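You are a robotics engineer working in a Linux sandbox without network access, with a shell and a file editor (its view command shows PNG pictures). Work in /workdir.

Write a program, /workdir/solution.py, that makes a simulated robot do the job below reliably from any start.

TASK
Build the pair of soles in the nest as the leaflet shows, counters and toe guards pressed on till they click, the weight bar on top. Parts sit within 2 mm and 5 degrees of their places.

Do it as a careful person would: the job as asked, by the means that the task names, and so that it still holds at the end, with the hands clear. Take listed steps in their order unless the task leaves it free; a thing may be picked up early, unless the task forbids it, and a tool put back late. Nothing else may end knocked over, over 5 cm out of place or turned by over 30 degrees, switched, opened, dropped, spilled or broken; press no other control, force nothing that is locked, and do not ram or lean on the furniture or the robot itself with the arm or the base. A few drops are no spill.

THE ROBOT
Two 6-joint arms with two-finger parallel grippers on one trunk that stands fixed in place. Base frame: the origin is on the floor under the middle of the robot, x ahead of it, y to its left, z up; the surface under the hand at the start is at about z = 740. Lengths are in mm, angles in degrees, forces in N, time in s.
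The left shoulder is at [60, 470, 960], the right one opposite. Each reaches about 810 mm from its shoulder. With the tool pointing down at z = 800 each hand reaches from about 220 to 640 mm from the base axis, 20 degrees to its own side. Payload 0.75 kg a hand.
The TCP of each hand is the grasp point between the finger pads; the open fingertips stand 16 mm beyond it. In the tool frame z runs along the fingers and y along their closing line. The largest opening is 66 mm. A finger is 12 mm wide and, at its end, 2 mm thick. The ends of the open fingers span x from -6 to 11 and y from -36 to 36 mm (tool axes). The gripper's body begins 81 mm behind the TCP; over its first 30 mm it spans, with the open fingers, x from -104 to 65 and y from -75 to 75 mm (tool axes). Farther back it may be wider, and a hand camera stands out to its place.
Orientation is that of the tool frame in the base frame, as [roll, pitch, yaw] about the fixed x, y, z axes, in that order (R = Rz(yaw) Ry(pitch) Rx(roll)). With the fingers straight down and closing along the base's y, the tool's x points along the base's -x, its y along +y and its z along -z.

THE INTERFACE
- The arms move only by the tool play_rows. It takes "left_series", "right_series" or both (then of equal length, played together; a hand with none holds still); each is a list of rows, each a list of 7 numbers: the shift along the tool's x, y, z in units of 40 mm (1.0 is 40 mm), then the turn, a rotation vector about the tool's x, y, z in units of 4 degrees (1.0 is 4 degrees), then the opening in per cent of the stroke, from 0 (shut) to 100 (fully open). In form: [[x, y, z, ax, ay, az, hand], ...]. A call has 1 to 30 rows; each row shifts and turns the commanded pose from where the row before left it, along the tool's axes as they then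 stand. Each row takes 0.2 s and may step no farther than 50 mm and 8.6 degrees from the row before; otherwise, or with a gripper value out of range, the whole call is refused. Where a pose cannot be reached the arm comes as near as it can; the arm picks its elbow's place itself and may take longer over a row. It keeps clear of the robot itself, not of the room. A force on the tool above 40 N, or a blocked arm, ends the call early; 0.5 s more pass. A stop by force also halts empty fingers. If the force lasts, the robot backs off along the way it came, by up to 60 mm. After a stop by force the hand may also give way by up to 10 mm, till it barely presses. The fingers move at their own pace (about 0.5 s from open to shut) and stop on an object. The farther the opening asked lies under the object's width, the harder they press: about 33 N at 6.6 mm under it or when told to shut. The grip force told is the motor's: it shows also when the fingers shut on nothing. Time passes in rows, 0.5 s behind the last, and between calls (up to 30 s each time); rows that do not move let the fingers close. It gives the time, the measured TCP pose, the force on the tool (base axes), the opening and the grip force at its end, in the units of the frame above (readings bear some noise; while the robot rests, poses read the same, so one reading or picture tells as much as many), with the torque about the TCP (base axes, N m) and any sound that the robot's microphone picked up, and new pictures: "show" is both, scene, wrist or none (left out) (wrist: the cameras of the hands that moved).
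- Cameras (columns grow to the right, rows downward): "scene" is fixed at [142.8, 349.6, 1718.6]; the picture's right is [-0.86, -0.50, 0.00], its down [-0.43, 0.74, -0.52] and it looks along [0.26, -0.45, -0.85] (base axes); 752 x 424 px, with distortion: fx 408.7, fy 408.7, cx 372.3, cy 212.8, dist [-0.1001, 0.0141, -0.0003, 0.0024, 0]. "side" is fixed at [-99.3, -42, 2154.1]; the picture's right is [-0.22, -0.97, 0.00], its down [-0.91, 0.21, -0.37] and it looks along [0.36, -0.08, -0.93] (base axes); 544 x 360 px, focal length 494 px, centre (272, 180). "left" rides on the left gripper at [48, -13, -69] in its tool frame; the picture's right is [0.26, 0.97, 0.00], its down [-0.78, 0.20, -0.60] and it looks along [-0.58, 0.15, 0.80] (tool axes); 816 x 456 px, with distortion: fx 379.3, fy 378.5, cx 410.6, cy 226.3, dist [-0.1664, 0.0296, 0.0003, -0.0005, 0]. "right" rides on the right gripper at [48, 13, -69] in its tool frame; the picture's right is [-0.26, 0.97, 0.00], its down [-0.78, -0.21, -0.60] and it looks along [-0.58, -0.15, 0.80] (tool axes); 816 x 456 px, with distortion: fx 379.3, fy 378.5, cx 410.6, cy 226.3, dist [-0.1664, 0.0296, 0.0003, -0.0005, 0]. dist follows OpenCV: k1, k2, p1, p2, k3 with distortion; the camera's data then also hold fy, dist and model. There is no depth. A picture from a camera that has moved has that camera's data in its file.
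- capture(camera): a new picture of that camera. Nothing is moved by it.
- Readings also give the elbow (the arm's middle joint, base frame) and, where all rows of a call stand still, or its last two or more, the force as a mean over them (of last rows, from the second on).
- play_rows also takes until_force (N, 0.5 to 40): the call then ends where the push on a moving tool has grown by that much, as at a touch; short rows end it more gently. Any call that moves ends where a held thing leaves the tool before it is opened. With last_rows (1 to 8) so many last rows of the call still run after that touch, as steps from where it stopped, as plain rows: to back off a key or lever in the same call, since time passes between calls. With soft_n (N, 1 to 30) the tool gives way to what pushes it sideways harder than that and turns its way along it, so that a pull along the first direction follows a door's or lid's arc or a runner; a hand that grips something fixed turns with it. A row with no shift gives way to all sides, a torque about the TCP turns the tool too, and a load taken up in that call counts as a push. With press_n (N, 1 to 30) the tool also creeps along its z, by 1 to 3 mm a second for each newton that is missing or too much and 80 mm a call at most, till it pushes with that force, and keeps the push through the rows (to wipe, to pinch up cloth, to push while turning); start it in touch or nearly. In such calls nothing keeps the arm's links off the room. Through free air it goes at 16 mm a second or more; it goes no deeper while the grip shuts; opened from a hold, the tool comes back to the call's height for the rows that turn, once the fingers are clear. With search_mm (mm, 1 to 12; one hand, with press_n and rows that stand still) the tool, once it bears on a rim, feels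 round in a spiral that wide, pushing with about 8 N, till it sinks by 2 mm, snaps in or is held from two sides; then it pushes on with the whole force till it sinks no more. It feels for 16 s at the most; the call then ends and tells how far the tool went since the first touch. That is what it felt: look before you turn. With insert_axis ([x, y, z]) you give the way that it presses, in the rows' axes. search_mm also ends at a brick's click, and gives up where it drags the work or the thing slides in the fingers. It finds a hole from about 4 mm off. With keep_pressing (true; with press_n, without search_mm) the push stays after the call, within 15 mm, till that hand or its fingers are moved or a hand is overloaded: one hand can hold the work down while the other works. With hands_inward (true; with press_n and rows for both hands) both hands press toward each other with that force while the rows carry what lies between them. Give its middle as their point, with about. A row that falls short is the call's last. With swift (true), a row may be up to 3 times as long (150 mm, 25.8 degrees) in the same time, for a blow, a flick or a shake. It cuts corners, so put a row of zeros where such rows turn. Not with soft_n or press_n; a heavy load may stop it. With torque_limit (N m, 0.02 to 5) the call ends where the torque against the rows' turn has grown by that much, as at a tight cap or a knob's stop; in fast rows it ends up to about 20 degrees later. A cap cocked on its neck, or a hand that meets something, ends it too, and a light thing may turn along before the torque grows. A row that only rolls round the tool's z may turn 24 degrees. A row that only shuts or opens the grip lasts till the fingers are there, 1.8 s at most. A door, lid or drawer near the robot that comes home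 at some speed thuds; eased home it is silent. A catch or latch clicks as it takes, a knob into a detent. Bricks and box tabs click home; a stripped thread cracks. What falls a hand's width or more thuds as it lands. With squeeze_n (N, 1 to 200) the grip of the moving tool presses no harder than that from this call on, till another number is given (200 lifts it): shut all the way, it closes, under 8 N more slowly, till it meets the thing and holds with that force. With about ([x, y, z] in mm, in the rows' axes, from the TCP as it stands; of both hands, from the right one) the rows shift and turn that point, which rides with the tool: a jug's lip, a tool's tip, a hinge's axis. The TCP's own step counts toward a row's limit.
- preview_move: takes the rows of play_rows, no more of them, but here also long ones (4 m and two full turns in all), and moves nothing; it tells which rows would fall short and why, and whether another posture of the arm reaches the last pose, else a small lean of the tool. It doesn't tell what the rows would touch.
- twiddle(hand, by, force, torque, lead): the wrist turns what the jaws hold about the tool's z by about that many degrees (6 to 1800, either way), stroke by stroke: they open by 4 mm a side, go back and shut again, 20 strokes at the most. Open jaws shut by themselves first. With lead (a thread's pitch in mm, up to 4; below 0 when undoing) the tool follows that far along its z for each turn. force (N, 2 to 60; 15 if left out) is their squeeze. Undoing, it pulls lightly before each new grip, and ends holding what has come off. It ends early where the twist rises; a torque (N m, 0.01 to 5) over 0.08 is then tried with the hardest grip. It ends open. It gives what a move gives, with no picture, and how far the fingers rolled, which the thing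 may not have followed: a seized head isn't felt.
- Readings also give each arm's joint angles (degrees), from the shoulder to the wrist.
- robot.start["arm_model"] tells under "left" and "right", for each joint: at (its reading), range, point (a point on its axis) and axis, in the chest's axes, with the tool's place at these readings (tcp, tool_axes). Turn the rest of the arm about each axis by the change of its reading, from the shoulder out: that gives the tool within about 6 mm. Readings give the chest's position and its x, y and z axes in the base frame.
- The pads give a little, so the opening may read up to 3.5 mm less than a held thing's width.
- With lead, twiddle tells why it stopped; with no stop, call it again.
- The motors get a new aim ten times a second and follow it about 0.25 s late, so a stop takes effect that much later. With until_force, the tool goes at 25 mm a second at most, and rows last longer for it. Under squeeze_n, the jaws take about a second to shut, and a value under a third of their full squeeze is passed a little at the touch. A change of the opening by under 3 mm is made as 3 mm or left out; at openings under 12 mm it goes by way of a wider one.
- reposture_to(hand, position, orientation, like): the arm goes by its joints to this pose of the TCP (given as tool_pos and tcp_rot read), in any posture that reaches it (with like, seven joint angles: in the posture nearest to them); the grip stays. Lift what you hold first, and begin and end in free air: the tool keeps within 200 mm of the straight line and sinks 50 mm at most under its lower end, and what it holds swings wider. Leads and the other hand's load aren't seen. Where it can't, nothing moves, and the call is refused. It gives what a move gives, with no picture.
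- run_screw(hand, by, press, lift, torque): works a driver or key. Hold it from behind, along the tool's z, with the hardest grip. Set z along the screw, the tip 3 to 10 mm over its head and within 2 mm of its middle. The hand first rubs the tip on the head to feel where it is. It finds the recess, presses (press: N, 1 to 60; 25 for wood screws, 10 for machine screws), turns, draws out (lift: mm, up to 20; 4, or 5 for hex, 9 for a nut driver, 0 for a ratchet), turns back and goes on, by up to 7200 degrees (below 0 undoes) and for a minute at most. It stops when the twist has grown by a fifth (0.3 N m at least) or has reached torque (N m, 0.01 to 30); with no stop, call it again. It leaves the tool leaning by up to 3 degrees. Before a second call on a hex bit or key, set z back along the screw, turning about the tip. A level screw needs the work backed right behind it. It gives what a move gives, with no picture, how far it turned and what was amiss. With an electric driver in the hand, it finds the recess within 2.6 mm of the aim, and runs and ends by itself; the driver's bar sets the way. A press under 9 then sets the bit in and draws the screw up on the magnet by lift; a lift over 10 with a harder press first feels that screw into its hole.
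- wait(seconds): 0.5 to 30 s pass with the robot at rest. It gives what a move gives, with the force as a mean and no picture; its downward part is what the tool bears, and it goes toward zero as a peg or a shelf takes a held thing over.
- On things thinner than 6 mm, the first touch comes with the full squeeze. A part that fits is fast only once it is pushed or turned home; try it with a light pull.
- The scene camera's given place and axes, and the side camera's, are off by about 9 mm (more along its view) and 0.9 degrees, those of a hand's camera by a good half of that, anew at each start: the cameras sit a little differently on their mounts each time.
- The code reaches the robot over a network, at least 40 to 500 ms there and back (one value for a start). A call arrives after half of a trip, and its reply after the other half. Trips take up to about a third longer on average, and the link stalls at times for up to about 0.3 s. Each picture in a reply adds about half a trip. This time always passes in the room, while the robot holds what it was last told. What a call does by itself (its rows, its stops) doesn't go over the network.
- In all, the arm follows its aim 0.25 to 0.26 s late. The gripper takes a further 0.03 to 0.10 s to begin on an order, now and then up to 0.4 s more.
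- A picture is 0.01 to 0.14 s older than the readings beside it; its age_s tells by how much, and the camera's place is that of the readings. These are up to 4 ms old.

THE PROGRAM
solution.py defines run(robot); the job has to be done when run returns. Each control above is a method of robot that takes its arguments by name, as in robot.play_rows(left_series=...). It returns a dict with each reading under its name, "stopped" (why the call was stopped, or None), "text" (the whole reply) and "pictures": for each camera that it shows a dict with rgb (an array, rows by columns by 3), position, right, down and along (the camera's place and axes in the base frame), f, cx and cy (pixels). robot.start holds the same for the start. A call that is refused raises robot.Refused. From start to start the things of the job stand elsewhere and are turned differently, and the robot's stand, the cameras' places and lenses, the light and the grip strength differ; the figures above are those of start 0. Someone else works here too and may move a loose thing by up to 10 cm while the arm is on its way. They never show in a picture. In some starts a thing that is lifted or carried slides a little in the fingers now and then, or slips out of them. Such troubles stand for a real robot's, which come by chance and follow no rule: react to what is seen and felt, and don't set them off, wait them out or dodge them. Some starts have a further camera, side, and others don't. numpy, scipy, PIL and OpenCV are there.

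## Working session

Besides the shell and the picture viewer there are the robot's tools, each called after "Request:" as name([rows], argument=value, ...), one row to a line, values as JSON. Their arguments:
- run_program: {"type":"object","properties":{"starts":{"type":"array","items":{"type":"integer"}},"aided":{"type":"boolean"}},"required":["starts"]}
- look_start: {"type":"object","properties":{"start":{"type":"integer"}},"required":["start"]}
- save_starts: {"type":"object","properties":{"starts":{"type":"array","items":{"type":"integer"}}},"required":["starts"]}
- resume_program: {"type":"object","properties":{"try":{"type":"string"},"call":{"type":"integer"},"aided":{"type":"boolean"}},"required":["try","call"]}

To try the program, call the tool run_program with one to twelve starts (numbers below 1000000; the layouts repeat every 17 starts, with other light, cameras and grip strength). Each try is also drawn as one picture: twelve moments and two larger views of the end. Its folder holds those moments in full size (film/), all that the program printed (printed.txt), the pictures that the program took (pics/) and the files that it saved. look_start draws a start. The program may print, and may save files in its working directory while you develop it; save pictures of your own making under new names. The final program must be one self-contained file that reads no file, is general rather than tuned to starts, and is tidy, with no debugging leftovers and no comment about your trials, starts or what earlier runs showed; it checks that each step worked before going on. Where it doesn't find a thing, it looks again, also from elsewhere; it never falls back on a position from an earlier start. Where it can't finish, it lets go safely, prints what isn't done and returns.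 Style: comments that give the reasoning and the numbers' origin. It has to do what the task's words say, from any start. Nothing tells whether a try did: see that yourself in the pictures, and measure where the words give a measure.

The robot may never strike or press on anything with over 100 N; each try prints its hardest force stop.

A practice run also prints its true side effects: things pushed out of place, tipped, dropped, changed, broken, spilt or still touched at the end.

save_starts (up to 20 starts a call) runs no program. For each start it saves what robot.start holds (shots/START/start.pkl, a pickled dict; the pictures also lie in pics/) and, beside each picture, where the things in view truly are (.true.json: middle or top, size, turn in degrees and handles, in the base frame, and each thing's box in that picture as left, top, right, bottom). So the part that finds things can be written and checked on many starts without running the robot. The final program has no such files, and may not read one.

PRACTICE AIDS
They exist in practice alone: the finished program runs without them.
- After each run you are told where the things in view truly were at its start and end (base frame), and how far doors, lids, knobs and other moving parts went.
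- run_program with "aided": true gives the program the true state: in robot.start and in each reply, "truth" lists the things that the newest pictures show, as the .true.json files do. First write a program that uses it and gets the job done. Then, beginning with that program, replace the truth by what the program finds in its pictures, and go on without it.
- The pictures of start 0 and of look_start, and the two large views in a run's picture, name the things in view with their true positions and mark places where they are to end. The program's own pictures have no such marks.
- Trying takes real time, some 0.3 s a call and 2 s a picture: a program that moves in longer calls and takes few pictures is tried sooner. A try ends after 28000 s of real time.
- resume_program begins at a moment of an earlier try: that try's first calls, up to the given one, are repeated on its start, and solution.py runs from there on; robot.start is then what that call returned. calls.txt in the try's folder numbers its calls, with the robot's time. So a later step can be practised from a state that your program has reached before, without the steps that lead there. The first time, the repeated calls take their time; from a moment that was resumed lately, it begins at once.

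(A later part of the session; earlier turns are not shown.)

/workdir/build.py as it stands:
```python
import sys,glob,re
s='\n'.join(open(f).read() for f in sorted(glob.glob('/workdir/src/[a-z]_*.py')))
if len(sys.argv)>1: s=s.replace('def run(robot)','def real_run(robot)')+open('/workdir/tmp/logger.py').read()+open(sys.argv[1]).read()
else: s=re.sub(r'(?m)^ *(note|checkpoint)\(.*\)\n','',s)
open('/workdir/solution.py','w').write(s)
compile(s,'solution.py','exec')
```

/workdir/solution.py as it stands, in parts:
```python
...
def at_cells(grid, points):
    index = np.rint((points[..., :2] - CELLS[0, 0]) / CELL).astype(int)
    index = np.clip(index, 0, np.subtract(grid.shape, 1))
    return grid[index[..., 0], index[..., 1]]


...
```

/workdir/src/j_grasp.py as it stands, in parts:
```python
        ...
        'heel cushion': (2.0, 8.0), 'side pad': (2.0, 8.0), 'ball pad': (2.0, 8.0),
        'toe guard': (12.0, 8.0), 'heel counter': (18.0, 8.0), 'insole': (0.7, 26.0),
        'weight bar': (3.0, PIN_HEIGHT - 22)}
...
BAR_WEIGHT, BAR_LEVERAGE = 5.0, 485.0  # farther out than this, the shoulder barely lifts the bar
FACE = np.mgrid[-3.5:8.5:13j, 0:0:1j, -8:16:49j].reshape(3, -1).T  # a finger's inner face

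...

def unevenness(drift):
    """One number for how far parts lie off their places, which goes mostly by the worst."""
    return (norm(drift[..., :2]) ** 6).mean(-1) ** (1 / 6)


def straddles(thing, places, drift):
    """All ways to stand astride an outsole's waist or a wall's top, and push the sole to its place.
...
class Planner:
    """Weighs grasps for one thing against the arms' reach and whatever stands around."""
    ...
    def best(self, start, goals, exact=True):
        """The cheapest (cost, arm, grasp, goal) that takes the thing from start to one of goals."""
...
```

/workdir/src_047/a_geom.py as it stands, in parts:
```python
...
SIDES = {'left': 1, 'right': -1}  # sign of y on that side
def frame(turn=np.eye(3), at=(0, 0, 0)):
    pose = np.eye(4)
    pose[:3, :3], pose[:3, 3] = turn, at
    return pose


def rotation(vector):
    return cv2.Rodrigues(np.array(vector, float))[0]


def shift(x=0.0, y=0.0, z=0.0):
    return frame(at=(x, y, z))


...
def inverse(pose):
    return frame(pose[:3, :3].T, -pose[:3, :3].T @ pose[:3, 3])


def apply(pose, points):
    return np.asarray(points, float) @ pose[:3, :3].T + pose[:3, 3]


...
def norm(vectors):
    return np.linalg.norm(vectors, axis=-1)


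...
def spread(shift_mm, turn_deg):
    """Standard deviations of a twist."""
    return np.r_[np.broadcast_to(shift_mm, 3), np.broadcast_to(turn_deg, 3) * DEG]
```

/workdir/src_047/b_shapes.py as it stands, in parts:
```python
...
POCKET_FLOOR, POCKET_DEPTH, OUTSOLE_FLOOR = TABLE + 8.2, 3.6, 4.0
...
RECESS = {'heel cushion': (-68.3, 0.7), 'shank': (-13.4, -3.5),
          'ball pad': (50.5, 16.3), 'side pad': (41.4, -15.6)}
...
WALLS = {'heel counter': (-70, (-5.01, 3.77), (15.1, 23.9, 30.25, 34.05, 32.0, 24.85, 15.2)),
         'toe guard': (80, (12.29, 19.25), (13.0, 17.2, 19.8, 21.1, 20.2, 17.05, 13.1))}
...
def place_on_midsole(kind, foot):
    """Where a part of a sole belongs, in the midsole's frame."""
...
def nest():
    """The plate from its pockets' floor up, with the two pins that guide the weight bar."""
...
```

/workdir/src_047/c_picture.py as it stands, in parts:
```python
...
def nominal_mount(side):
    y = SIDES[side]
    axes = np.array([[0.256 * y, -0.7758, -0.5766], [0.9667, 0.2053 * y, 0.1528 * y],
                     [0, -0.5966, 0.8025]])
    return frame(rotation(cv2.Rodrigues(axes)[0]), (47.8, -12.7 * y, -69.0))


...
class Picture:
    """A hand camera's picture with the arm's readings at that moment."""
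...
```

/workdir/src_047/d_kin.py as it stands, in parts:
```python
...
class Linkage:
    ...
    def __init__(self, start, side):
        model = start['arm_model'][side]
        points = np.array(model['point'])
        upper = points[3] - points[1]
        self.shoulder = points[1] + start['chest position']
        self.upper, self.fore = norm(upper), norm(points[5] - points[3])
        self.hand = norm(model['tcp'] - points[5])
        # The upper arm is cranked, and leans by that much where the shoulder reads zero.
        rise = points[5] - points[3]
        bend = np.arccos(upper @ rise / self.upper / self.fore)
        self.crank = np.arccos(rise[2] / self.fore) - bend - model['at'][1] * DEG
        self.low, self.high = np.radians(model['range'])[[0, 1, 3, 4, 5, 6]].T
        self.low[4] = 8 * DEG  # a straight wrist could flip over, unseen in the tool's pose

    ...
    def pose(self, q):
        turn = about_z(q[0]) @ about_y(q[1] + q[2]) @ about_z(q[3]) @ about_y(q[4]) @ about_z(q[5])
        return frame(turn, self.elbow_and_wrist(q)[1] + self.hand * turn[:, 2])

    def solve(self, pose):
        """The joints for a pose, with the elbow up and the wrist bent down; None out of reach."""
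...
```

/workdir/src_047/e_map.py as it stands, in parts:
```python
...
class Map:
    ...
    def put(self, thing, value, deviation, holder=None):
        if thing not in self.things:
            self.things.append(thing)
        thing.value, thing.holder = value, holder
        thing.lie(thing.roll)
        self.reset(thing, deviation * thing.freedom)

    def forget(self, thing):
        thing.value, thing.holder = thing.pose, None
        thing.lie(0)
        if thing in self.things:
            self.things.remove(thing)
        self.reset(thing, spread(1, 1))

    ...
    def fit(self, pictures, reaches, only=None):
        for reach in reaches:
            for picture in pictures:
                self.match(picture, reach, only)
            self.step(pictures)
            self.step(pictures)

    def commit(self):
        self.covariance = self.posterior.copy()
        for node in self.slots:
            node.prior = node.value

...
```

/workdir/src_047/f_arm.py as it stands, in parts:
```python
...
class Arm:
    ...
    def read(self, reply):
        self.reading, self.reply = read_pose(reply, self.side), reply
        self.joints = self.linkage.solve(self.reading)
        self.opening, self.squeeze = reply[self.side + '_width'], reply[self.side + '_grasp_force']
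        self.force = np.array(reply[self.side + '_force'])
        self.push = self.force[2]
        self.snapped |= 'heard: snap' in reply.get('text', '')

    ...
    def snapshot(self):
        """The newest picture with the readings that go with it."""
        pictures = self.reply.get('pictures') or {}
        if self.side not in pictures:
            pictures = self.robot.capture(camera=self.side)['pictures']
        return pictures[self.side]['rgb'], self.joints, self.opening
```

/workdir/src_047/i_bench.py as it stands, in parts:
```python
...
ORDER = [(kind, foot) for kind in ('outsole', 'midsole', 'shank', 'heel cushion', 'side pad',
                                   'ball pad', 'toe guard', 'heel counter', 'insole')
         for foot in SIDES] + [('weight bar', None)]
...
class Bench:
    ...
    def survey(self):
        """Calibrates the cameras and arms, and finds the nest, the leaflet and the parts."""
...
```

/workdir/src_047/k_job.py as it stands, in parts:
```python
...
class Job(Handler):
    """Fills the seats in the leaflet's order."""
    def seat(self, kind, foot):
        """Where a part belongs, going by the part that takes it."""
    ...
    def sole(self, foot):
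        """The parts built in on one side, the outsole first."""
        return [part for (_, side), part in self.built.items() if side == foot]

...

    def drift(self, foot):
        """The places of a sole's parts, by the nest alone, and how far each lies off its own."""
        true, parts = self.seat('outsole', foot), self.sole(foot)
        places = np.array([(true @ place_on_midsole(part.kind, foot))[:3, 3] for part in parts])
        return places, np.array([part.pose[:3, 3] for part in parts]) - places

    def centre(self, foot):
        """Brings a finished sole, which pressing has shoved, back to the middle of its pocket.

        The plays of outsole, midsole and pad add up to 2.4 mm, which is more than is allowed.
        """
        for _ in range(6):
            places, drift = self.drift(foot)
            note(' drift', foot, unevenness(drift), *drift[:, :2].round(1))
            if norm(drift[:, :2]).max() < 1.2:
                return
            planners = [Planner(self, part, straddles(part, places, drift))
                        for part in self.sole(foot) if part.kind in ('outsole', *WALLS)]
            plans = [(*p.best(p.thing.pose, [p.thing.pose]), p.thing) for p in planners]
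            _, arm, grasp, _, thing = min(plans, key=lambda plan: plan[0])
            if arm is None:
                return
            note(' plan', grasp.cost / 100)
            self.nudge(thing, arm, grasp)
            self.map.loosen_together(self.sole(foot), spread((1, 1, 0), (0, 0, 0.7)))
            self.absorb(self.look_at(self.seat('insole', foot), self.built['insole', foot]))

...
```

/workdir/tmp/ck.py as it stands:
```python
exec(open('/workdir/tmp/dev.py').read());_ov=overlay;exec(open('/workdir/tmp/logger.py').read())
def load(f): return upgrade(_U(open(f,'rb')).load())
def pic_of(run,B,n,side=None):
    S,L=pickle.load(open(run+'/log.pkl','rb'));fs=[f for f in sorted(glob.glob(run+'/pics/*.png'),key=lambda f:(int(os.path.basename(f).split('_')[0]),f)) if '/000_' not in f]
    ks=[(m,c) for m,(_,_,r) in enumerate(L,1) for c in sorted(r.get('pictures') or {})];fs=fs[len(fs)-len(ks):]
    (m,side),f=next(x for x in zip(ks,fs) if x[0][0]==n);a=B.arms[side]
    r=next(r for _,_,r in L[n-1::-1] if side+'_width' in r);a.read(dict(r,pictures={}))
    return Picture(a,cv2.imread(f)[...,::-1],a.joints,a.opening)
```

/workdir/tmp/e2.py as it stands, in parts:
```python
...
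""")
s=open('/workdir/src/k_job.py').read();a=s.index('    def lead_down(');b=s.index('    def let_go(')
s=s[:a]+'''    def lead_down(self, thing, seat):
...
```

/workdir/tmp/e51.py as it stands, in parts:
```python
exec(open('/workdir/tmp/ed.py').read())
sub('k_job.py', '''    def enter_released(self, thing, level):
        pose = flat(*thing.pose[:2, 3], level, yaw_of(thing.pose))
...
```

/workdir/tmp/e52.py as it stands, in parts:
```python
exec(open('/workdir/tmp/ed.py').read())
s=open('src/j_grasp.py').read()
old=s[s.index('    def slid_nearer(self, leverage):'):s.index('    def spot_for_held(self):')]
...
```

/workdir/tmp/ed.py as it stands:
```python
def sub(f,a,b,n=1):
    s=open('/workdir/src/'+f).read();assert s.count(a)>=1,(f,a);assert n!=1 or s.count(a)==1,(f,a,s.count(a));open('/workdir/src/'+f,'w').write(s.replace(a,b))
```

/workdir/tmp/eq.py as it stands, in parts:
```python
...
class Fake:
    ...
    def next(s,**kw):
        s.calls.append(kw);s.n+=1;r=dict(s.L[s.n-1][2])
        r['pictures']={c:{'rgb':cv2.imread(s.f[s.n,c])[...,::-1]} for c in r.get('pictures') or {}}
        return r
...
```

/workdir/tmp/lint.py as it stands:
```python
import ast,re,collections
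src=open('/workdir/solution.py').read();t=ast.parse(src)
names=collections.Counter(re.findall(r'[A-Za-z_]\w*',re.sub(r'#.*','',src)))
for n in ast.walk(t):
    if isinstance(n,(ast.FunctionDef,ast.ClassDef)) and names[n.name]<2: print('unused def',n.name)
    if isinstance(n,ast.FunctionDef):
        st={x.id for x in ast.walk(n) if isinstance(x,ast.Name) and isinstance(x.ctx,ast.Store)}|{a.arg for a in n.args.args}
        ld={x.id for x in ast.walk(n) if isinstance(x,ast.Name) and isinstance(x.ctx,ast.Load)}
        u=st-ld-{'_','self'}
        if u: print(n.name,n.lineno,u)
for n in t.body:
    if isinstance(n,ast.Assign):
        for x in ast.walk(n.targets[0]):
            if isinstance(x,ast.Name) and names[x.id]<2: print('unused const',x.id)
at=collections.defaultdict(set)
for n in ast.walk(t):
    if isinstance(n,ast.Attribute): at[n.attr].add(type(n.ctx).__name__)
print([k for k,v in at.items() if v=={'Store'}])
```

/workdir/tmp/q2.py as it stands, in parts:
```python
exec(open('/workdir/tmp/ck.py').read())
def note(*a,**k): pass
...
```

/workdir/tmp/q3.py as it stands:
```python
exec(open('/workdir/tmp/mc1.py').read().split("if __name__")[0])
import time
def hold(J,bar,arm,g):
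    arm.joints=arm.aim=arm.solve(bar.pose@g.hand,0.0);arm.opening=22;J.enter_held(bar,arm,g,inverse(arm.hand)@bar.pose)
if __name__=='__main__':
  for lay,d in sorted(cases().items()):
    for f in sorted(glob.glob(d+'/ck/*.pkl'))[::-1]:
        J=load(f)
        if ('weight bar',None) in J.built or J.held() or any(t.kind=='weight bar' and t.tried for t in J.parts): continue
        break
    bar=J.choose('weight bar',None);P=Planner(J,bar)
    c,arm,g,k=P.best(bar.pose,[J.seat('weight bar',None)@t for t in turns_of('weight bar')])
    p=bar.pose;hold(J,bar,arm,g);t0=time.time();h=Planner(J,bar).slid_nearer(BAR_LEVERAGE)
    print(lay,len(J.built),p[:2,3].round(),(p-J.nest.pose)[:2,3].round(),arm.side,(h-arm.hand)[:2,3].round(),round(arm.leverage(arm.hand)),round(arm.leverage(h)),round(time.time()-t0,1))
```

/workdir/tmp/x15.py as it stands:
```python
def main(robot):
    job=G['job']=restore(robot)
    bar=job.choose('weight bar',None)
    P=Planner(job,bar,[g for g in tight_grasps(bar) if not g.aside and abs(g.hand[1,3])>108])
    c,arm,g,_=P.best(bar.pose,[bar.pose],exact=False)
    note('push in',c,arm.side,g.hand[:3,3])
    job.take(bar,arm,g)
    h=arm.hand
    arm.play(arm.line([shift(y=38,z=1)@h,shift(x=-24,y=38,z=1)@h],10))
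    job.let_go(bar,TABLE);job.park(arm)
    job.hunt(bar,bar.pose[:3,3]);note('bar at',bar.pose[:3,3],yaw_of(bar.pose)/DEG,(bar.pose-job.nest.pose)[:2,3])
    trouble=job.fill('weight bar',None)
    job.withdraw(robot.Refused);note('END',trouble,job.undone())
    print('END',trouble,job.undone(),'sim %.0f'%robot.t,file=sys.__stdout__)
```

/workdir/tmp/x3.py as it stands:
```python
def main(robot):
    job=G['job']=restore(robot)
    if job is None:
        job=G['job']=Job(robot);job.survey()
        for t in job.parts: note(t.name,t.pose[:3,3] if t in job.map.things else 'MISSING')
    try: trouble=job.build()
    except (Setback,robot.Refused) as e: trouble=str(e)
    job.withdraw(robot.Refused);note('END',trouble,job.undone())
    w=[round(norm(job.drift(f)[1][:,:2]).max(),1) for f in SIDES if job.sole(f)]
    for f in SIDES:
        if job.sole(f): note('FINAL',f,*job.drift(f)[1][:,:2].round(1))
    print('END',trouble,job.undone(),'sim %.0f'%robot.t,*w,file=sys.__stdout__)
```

```bash
cd /workdir && python build.py tmp/x3.py && cat > tmp/q4.py <<'EOF'
exec(open('/workdir/tmp/ck.py').read())
import copy
def note(*a,**k): pass
run,st=sys.argv[1],sys.argv[2]
class R: start=pickle.load(open('shots/%s/start.pkl'%st,'rb'))
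fs=[f for f in sorted(glob.glob(run+'/pics/*.png'),key=lambda f:int(os.path.basename(f).split('_')[0])) if '/000_' not in f]
num={int(os.path.basename(f).split('_')[0]):f for f in fs}
J=Job(R)
def feed(f):
    j=json.load(open(f[:-4]+'.json'));side=f[:-4].split('_')[-1];a=J.arms[side]
    cam=frame(rotation(cv2.Rodrigues(np.array([j['right'],j['down'],j['along']]).T.copy())[0]),j['position'])
    a.joints=a.aim=a.linkage.solve(cam@inverse(nominal_mount(side)));a.opening=66.
    a.reply={'pictures':{side:{'rgb':cv2.imread(f)[...,::-1]}}};return a
it=iter(fs)
def go(arm,hand,**k):
    a=feed(next(it));assert a is arm;J.working=arm
J.go=go;J.park=lambda arm:None
J.survey();print('nest',J.nest.pose[:3,3])
for t in J.parts: J.map.forget(t)
for (k,f),t in zip(ORDER,J.parts):
    J.built[k,f]=t;t.value=J.seat(k,f)
def measure(ids,skip):
    for (k,f),t in zip(ORDER,J.parts):
        J.map.forget(t)
        true=J.seat(k,f) if k=='weight bar' else J.seat('outsole',f)@shift(z=OUTSOLE_FLOOR)@place_on_midsole(k,f)
        if (k,f) not in skip and k!='shank': J.map.put(t,true,spread((1.5,1.5,.2),(.2,.2,1)))
    ps=[]
    for n in ids:
        a=feed(num[n]);ps.append(Picture(a,*a.snapshot()))
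    J.map.fit(ps,(30,20,12,8,5,3,3));J.map.commit()
    for f in SIDES:
        print(ids,f,*['%s %s'%(k[:6],(J.built[k,f].pose-J.seat('outsole',f)@place_on_midsole(k,f))[:2,3].round(1)) for k in ('outsole','midsole','toe guard','heel counter','insole') if (k,f) not in skip])
B=[('weight bar',None)]
for ids,skip in eval(sys.argv[3]): measure(ids,skip)
EOF
python tmp/q4.py runs/047_start81 81 "[((466,467),B+[('insole','left'),('insole','right')]),((512,513),B+[('insole','right')]),((523,524),B+[('insole','right')]),((550,551),B),((561,562),B),((576,577),B),((599,600),[])]"
```

```text
nest [320.13  -3.49 747.97]
(466, 467) left outsol [-0.3 -1. ] midsol [-0.8 -1.3] toe gu [ 0.4 -0.1] heel c [-0.3 -0.5]
(466, 467) right outsol [0.9 0. ] midsol [0.8 0.2] toe gu [1.6 2. ] heel c [ 0.5 -0.9]
(512, 513) left outsol [-0.  -0.1] midsol [-0.   0.1] toe gu [-0.3  0.3] heel c [-1.2 -0.6] insole [-1.1 -0.5]
(512, 513) right outsol [0.7 0.5] midsol [0.8 0.5] toe gu [0.7 0.8] heel c [ 0.6 -0.7]
(523, 524) left outsol [0.3 0.4] midsol [0.1 0.1] toe gu [0.2 0.8] heel c [-0.6  1.1] insole [-0.5  0.1]
(523, 524) right outsol [0.8 0.1] midsol [0.8 0.4] toe gu [1.1 0.8] heel c [ 0.8 -1. ]
(550, 551) left outsol [1.3 0.3] midsol [0.1 0.1] toe gu [0.6 0.9] heel c [0.2 1.2] insole [-0.5 -0.3]
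(550, 551) right outsol [0.8 0. ] midsol [0.1 0.1] toe gu [0.7 1.4] heel c [ 0.2 -0.3] insole [ 0.7 -0.2]
(561, 562) left outsol [0.6 0.3] midsol [0.1 0. ] toe gu [0.5 0.8] heel c [0.1 1.1] insole [-0.4 -0.3]
(561, 562) right outsol [ 0.  -0.4] midsol [0. 0.] toe gu [0.1 0.2] heel c [ 0.1 -0.7] insole [ 0.5 -0.6]
(576, 577) left outsol [0.6 0.3] midsol [ 0.1 -0. ] toe gu [0.5 0.6] heel c [0.2 1.3] insole [-0.3 -0.3]
(576, 577) right outsol [-0.2 -0.7] midsol [-0. -0.] toe gu [-0.1 -0.6] heel c [-0.3 -0.6] insole [ 0.2 -0.8]
(599, 600) left outsol [0.7 0.3] midsol [ 0. -0.] toe gu [0.6 0.8] heel c [-0.1  1.2] insole [-0.7 -0.1]
(599, 600) right outsol [-2.  -0.5] midsol [-0. -0.] toe gu [-0.2 -0.7] heel c [-0.3 -0.8] insole [ 0.3 -0.8]
```

```bash
cd /workdir && cat > tmp/e53.py <<'EOF'
exec(open('/workdir/tmp/ed.py').read())
sub('j_grasp.py','''def unevenness(drift):
    """One number for how far parts lie off their places, which goes mostly by the worst."""
    return (norm(drift[..., :2]) ** 6).mean(-1) ** (1 / 6)
''','''def unevenness(drift, power=6):
    """One number for how far a sole's parts may lie off their places, mostly by the worst.

    Those under the insole may be farther off than is reckoned, by about the play of one seat.
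    """
    return ((norm(drift[..., :2]) + 0.5 * HIDDEN) ** power).mean(-1) ** (1 / power)
''')
sub('j_grasp.py','''FACE = np.mgrid''','''HIDDEN = np.array([kind in (*RECESS, 'midsole') for kind, foot in ORDER if foot == 'left'])
FACE = np.mgrid''')
s=open('src/k_job.py').read()
old=s[s.index('    def drift(self, foot):'):s.index('    def centre(self, foot):')]
sub('k_job.py',old,'''    def drift(self, foot):
        """The places of a sole's parts, by the nest alone, and how far each lies off its own.

        The insole may have rubbed the parts under it across their play, so they are taken to lie
        midway between where they were last seen and their places in the outsole.
        """
        parts = self.sole(foot)
        offsets = [place_on_midsole(part.kind, foot)[:3, 3] for part in parts]
        places, seen = apply(self.seat('outsole', foot), offsets), [p.pose[:3, 3] for p in parts]
        return places, seen - places + HIDDEN[:, None] * (apply(parts[0].pose, offsets) - seen) / 2

''')
EOF
python tmp/e53.py; python - <<'EOF'
exec(open('/workdir/tmp/ed.py').read())
sub('j_grasp.py','def unevenness(drift, power=6):','def unevenness(drift):')
sub('j_grasp.py','''    """One number for how far a sole's parts may lie off their places, mostly by the worst.

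    Those under the insole may be farther off than is reckoned, by about the play of one seat.
    """
    return ((norm(drift[..., :2]) + 0.5 * HIDDEN) ** power).mean(-1) ** (1 / power)
''','''    """One number for how far a sole's parts may lie off their places, mostly by the worst."""
    return (at_worst(drift) ** 6).mean(-1) ** (1 / 6)
''')
sub('j_grasp.py','def unevenness(drift):','''def at_worst(drift):
    """How far off each part of a sole may be: a hidden one by about its play more than reckoned."""
    return norm(drift[..., :2]) + 0.5 * HIDDEN


def unevenness(drift):''')
sub('k_job.py','if norm(drift[:, :2]).max() < 1.2:','if at_worst(drift).max() < 1.4:')
sub('j_grasp.py','HIDDEN = np.array(','''# Which of a sole's parts, in the order of building, lie under the insole.
HIDDEN = np.array(''')
EOF
python build.py tmp/x3.py; cat > tmp/q5.py <<'EOF'
exec(open('/workdir/tmp/ck.py').read())
def note(*a,**k): pass
for d in sorted(glob.glob('runs/039_start*'))+['runs/046_start66']:
    for f in sorted(glob.glob(d+'/ck/*.pkl'))[-3:]:
        J=load(f)
        if len(J.built)==18 and not any(t.kind=='weight bar' and t.tried for t in J.parts):
            for foot in SIDES:
                pl,dr=J.drift(foot);w=at_worst(dr)
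                planners=[Planner(J,part,straddles(part,pl,dr)) for part in J.sole(foot) if part.kind in ('outsole',*WALLS)]
                plan=min([(*p.best(p.thing.pose,[p.thing.pose]),p.thing) for p in planners],key=lambda p:p[0])
                print(d[5:],foot,'worst %.2f uneven %.2f'%(w.max(),unevenness(dr)),w.round(1),plan[1] and (plan[4].kind,round(plan[2].push,1),round(plan[2].cost/100,2)))
EOF
python tmp/q5.py
```

```text
039_start49 left worst 1.54 uneven 1.18 [0.4 1.  1.1 1.2 1.5 1.3 0.6 1.  0.2] ('toe guard', np.float64(0.7), np.float64(0.88))
039_start49 right worst 1.38 uneven 1.11 [0.8 1.3 1.1 1.  1.4 1.1 0.9 0.8 0.3] ('toe guard', np.float64(0.8), np.float64(0.75))
039_start50 left worst 1.52 uneven 1.22 [0.6 1.  1.2 1.5 1.4 1.2 1.  0.8 0.5] ('heel counter', np.float64(-0.8), np.float64(0.96))
039_start50 right worst 1.28 uneven 1.00 [0.3 0.7 0.9 1.  1.3 1.2 0.4 0.5 0.9] None
039_start51 left worst 1.75 uneven 1.42 [1.2 1.4 1.4 0.7 1.7 1.7 0.8 0.6 1.2] ('toe guard', np.float64(1.0), np.float64(1.01))
039_start51 right worst 1.03 uneven 0.87 [0.1 0.8 0.6 0.9 1.  1.  0.2 0.5 0.9] ('outsole', np.float64(0.4), np.float64(0.71))
039_start53 left worst 1.23 uneven 0.93 [0.8 1.1 0.9 1.2 0.7 0.7 0.  0.4 0.6] ('heel counter', np.float64(0.7), np.float64(0.65))
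039_start53 right worst 1.57 uneven 1.23 [0.7 1.  1.4 1.6 0.7 0.8 0.4 1.2 1.2] ('heel counter', np.float64(0.9), np.float64(0.86))
039_start54 left worst 1.50 uneven 1.12 [1.1 1.5 1.1 0.7 0.9 1.  0.8 0.7 0.8] ('toe guard', np.float64(0.7), np.float64(0.78))
039_start54 right worst 1.29 uneven 1.03 [0.6 1.  1.3 1.3 0.8 0.6 0.2 0.9 0.8] ('heel counter', np.float64(-0.8), np.float64(0.69))
039_start55 left worst 1.58 uneven 1.13 [0.4 1.  1.  1.6 0.9 0.7 0.6 0.8 0.8] ('heel counter', np.float64(0.9), np.float64(0.73))
039_start55 right worst 1.05 uneven 0.75 [0.1 0.7 0.7 0.6 1.  0.6 0.2 0.2 0.4] None
039_start56 left worst 1.72 uneven 1.40 [1.1 1.5 1.4 1.7 1.3 1.4 0.8 1.4 0.6] ('heel counter', np.float64(-1.3), np.float64(0.87))
039_start56 right worst 1.01 uneven 0.90 [0.7 1.  0.9 1.  0.8 1.  0.7 1.  0.7] ('heel counter', np.float64(-0.6), np.float64(0.66))
039_start57 left worst 1.39 uneven 1.06 [0.4 0.8 0.8 0.9 1.2 1.4 1.  0.8 0.8] None
039_start57 right worst 1.22 uneven 0.99 [0.6 1.  0.8 0.9 1.2 1.2 0.6 0.8 0.2] ('outsole', np.float64(0.6), np.float64(0.77))
039_start58 left worst 1.62 uneven 1.29 [0.7 1.4 1.2 1.2 1.5 1.6 0.2 0.5 0.7] ('toe guard', np.float64(0.9), np.float64(0.9))
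039_start58 right worst 1.13 uneven 0.92 [0.8 1.  1.1 1.1 0.8 0.7 0.7 0.6 0.6] ('heel counter', np.float64(-0.7), np.float64(0.65))
039_start59 left worst 0.78 uneven 0.63 [0.5 0.8 0.5 0.5 0.6 0.7 0.4 0.3 0.5] None
039_start59 right worst 1.11 uneven 0.93 [0.5 0.9 1.1 1.1 0.9 0.9 0.9 0.6 0.6] ('outsole', np.float64(-0.4), np.float64(0.74))
039_start60 left worst 1.34 uneven 1.08 [0.6 0.9 0.6 1.3 1.  1.3 1.  0.4 0.7] ('heel counter', np.float64(0.6), np.float64(0.87))
039_start60 right worst 1.39 uneven 1.01 [0.7 0.9 0.8 0.9 0.9 1.4 0.8 0.5 0.6] ('outsole', np.float64(0.4), np.float64(0.88))
046_start66 left worst 1.32 uneven 1.04 [1.  1.2 0.9 0.8 1.1 1.3 0.8 0.5 0.2] ('toe guard', np.float64(0.6), np.float64(0.73))
046_start66 right worst 1.25 uneven 0.94 [0.3 0.6 0.7 1.  0.9 1.3 0.7 0.7 0.6] None
```

```bash
cd /workdir && diff -r src_047 src; python build.py && python tmp/lint.py; awk 'length>100' solution.py; md5sum solution.py
```

```text
diff -r src_047/j_grasp.py src/j_grasp.py
14a15,16
> # Which of a sole's parts, in the order of building, lie under the insole.
> HIDDEN = np.array([kind in (*RECESS, 'midsole') for kind, foot in ORDER if foot == 'left'])
124c126
<         lines = [(share, 90, 0) for share in np.linspace(-0.8, 0.8, 5)]
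---
>         lines = [(share, 90, 0) for share in np.linspace(-1, 1, 9)]
126c128
<         lines = [(share, slant, abs(slant)) for share in np.linspace(-0.8, 0.8, 5)
---
>         lines = [(share, slant, abs(slant)) for share in np.linspace(-1, 1, 5)
144a147,151
> def at_worst(drift):
>     """How far off each part of a sole may be: a hidden one by about its play more than reckoned."""
>     return norm(drift[..., :2]) + 0.5 * HIDDEN
> 
> 
146,147c153,154
<     """One number for how far parts lie off their places, which goes mostly by the worst."""
<     return (norm(drift[..., :2]) ** 6).mean(-1) ** (1 / 6)
---
>     """One number for how far a sole's parts may lie off their places, mostly by the worst."""
>     return (at_worst(drift) ** 6).mean(-1) ** (1 / 6)
282c289,292
<         """The hand's pose after the shortest slide over bare table that brings it this near."""
---
>         """The hand's pose after the shortest slide over bare table that brings it this near.
> 
>         The bar may slip out as it is lifted, so its middle keeps 18 mm of room for the fingers.
>         """
284,285c294,300
<         options = [(max(arm.leverage(arm.hand), leverage), arm.hand)]
<         for angle in np.arange(0, 360, 10) * DEG:
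---
>         middle, hemmed = abs(self.thing.shape.outline[:, 1]) < 20, grown(self.heights, 18) > TABLE
> 
>         def cost(hand, swept):
>             return max(arm.leverage(hand), leverage) + 100 * at_cells(hemmed, swept[middle]).any()
> 
>         options = [(cost(arm.hand, outline), arm.hand)]
>         for angle in np.arange(0, 360, 5) * DEG:
294c309
<                 options.append((max(arm.leverage(hand), leverage) + way / 100, hand))
---
>                 options.append((cost(hand, swept) + way / 100, hand))
diff -r src_047/k_job.py src/k_job.py
419,422c419,427
<         """The places of a sole's parts, by the nest alone, and how far each lies off its own."""
<         true, parts = self.seat('outsole', foot), self.sole(foot)
<         places = np.array([(true @ place_on_midsole(part.kind, foot))[:3, 3] for part in parts])
<         return places, np.array([part.pose[:3, 3] for part in parts]) - places
---
>         """The places of a sole's parts, by the nest alone, and how far each lies off its own.
> 
>         The insole may have rubbed the parts under it across their play, so they are taken to lie
>         midway between where they were last seen and their places in the outsole.
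>         """
>         parts = self.sole(foot)
>         offsets = [place_on_midsole(part.kind, foot)[:3, 3] for part in parts]
>         places, seen = apply(self.seat('outsole', foot), offsets), [p.pose[:3, 3] for p in parts]
>         return places, seen - places + HIDDEN[:, None] * (apply(parts[0].pose, offsets) - seen) / 2
432c437
<             if norm(drift[:, :2]).max() < 1.2:
---
>             if at_worst(drift).max() < 1.4:
[]
a5e4dbf66a972d47469aad137073b258  solution.py
```

```bash
cd /workdir && python - <<'EOF'
exec(open('/workdir/tmp/ed.py').read())
sub('j_grasp.py','leverage) + 100 * at_cells(hemmed','leverage) + 40 * at_cells(hemmed')
EOF
python build.py tmp/x3.py && python tmp/q3.py | cut -d']' -f3- | diff - <(cut -d']' -f3- tmp/q3_new.txt) | grep -c . ; python tmp/q3.py | awk '{$NF="";print}' | diff - <(awk '{$NF="";print}' tmp/q3_new.txt) && echo "same slides"; python build.py && python tmp/lint.py; awk 'length>100' solution.py; md5sum solution.py; cp solution.py tmp/solution_049.py; rm -rf src_049; cp -r src src_049
```

```text
8
same slides
[]
207d925d3c914535ca2faec48bf8e362  solution.py
```

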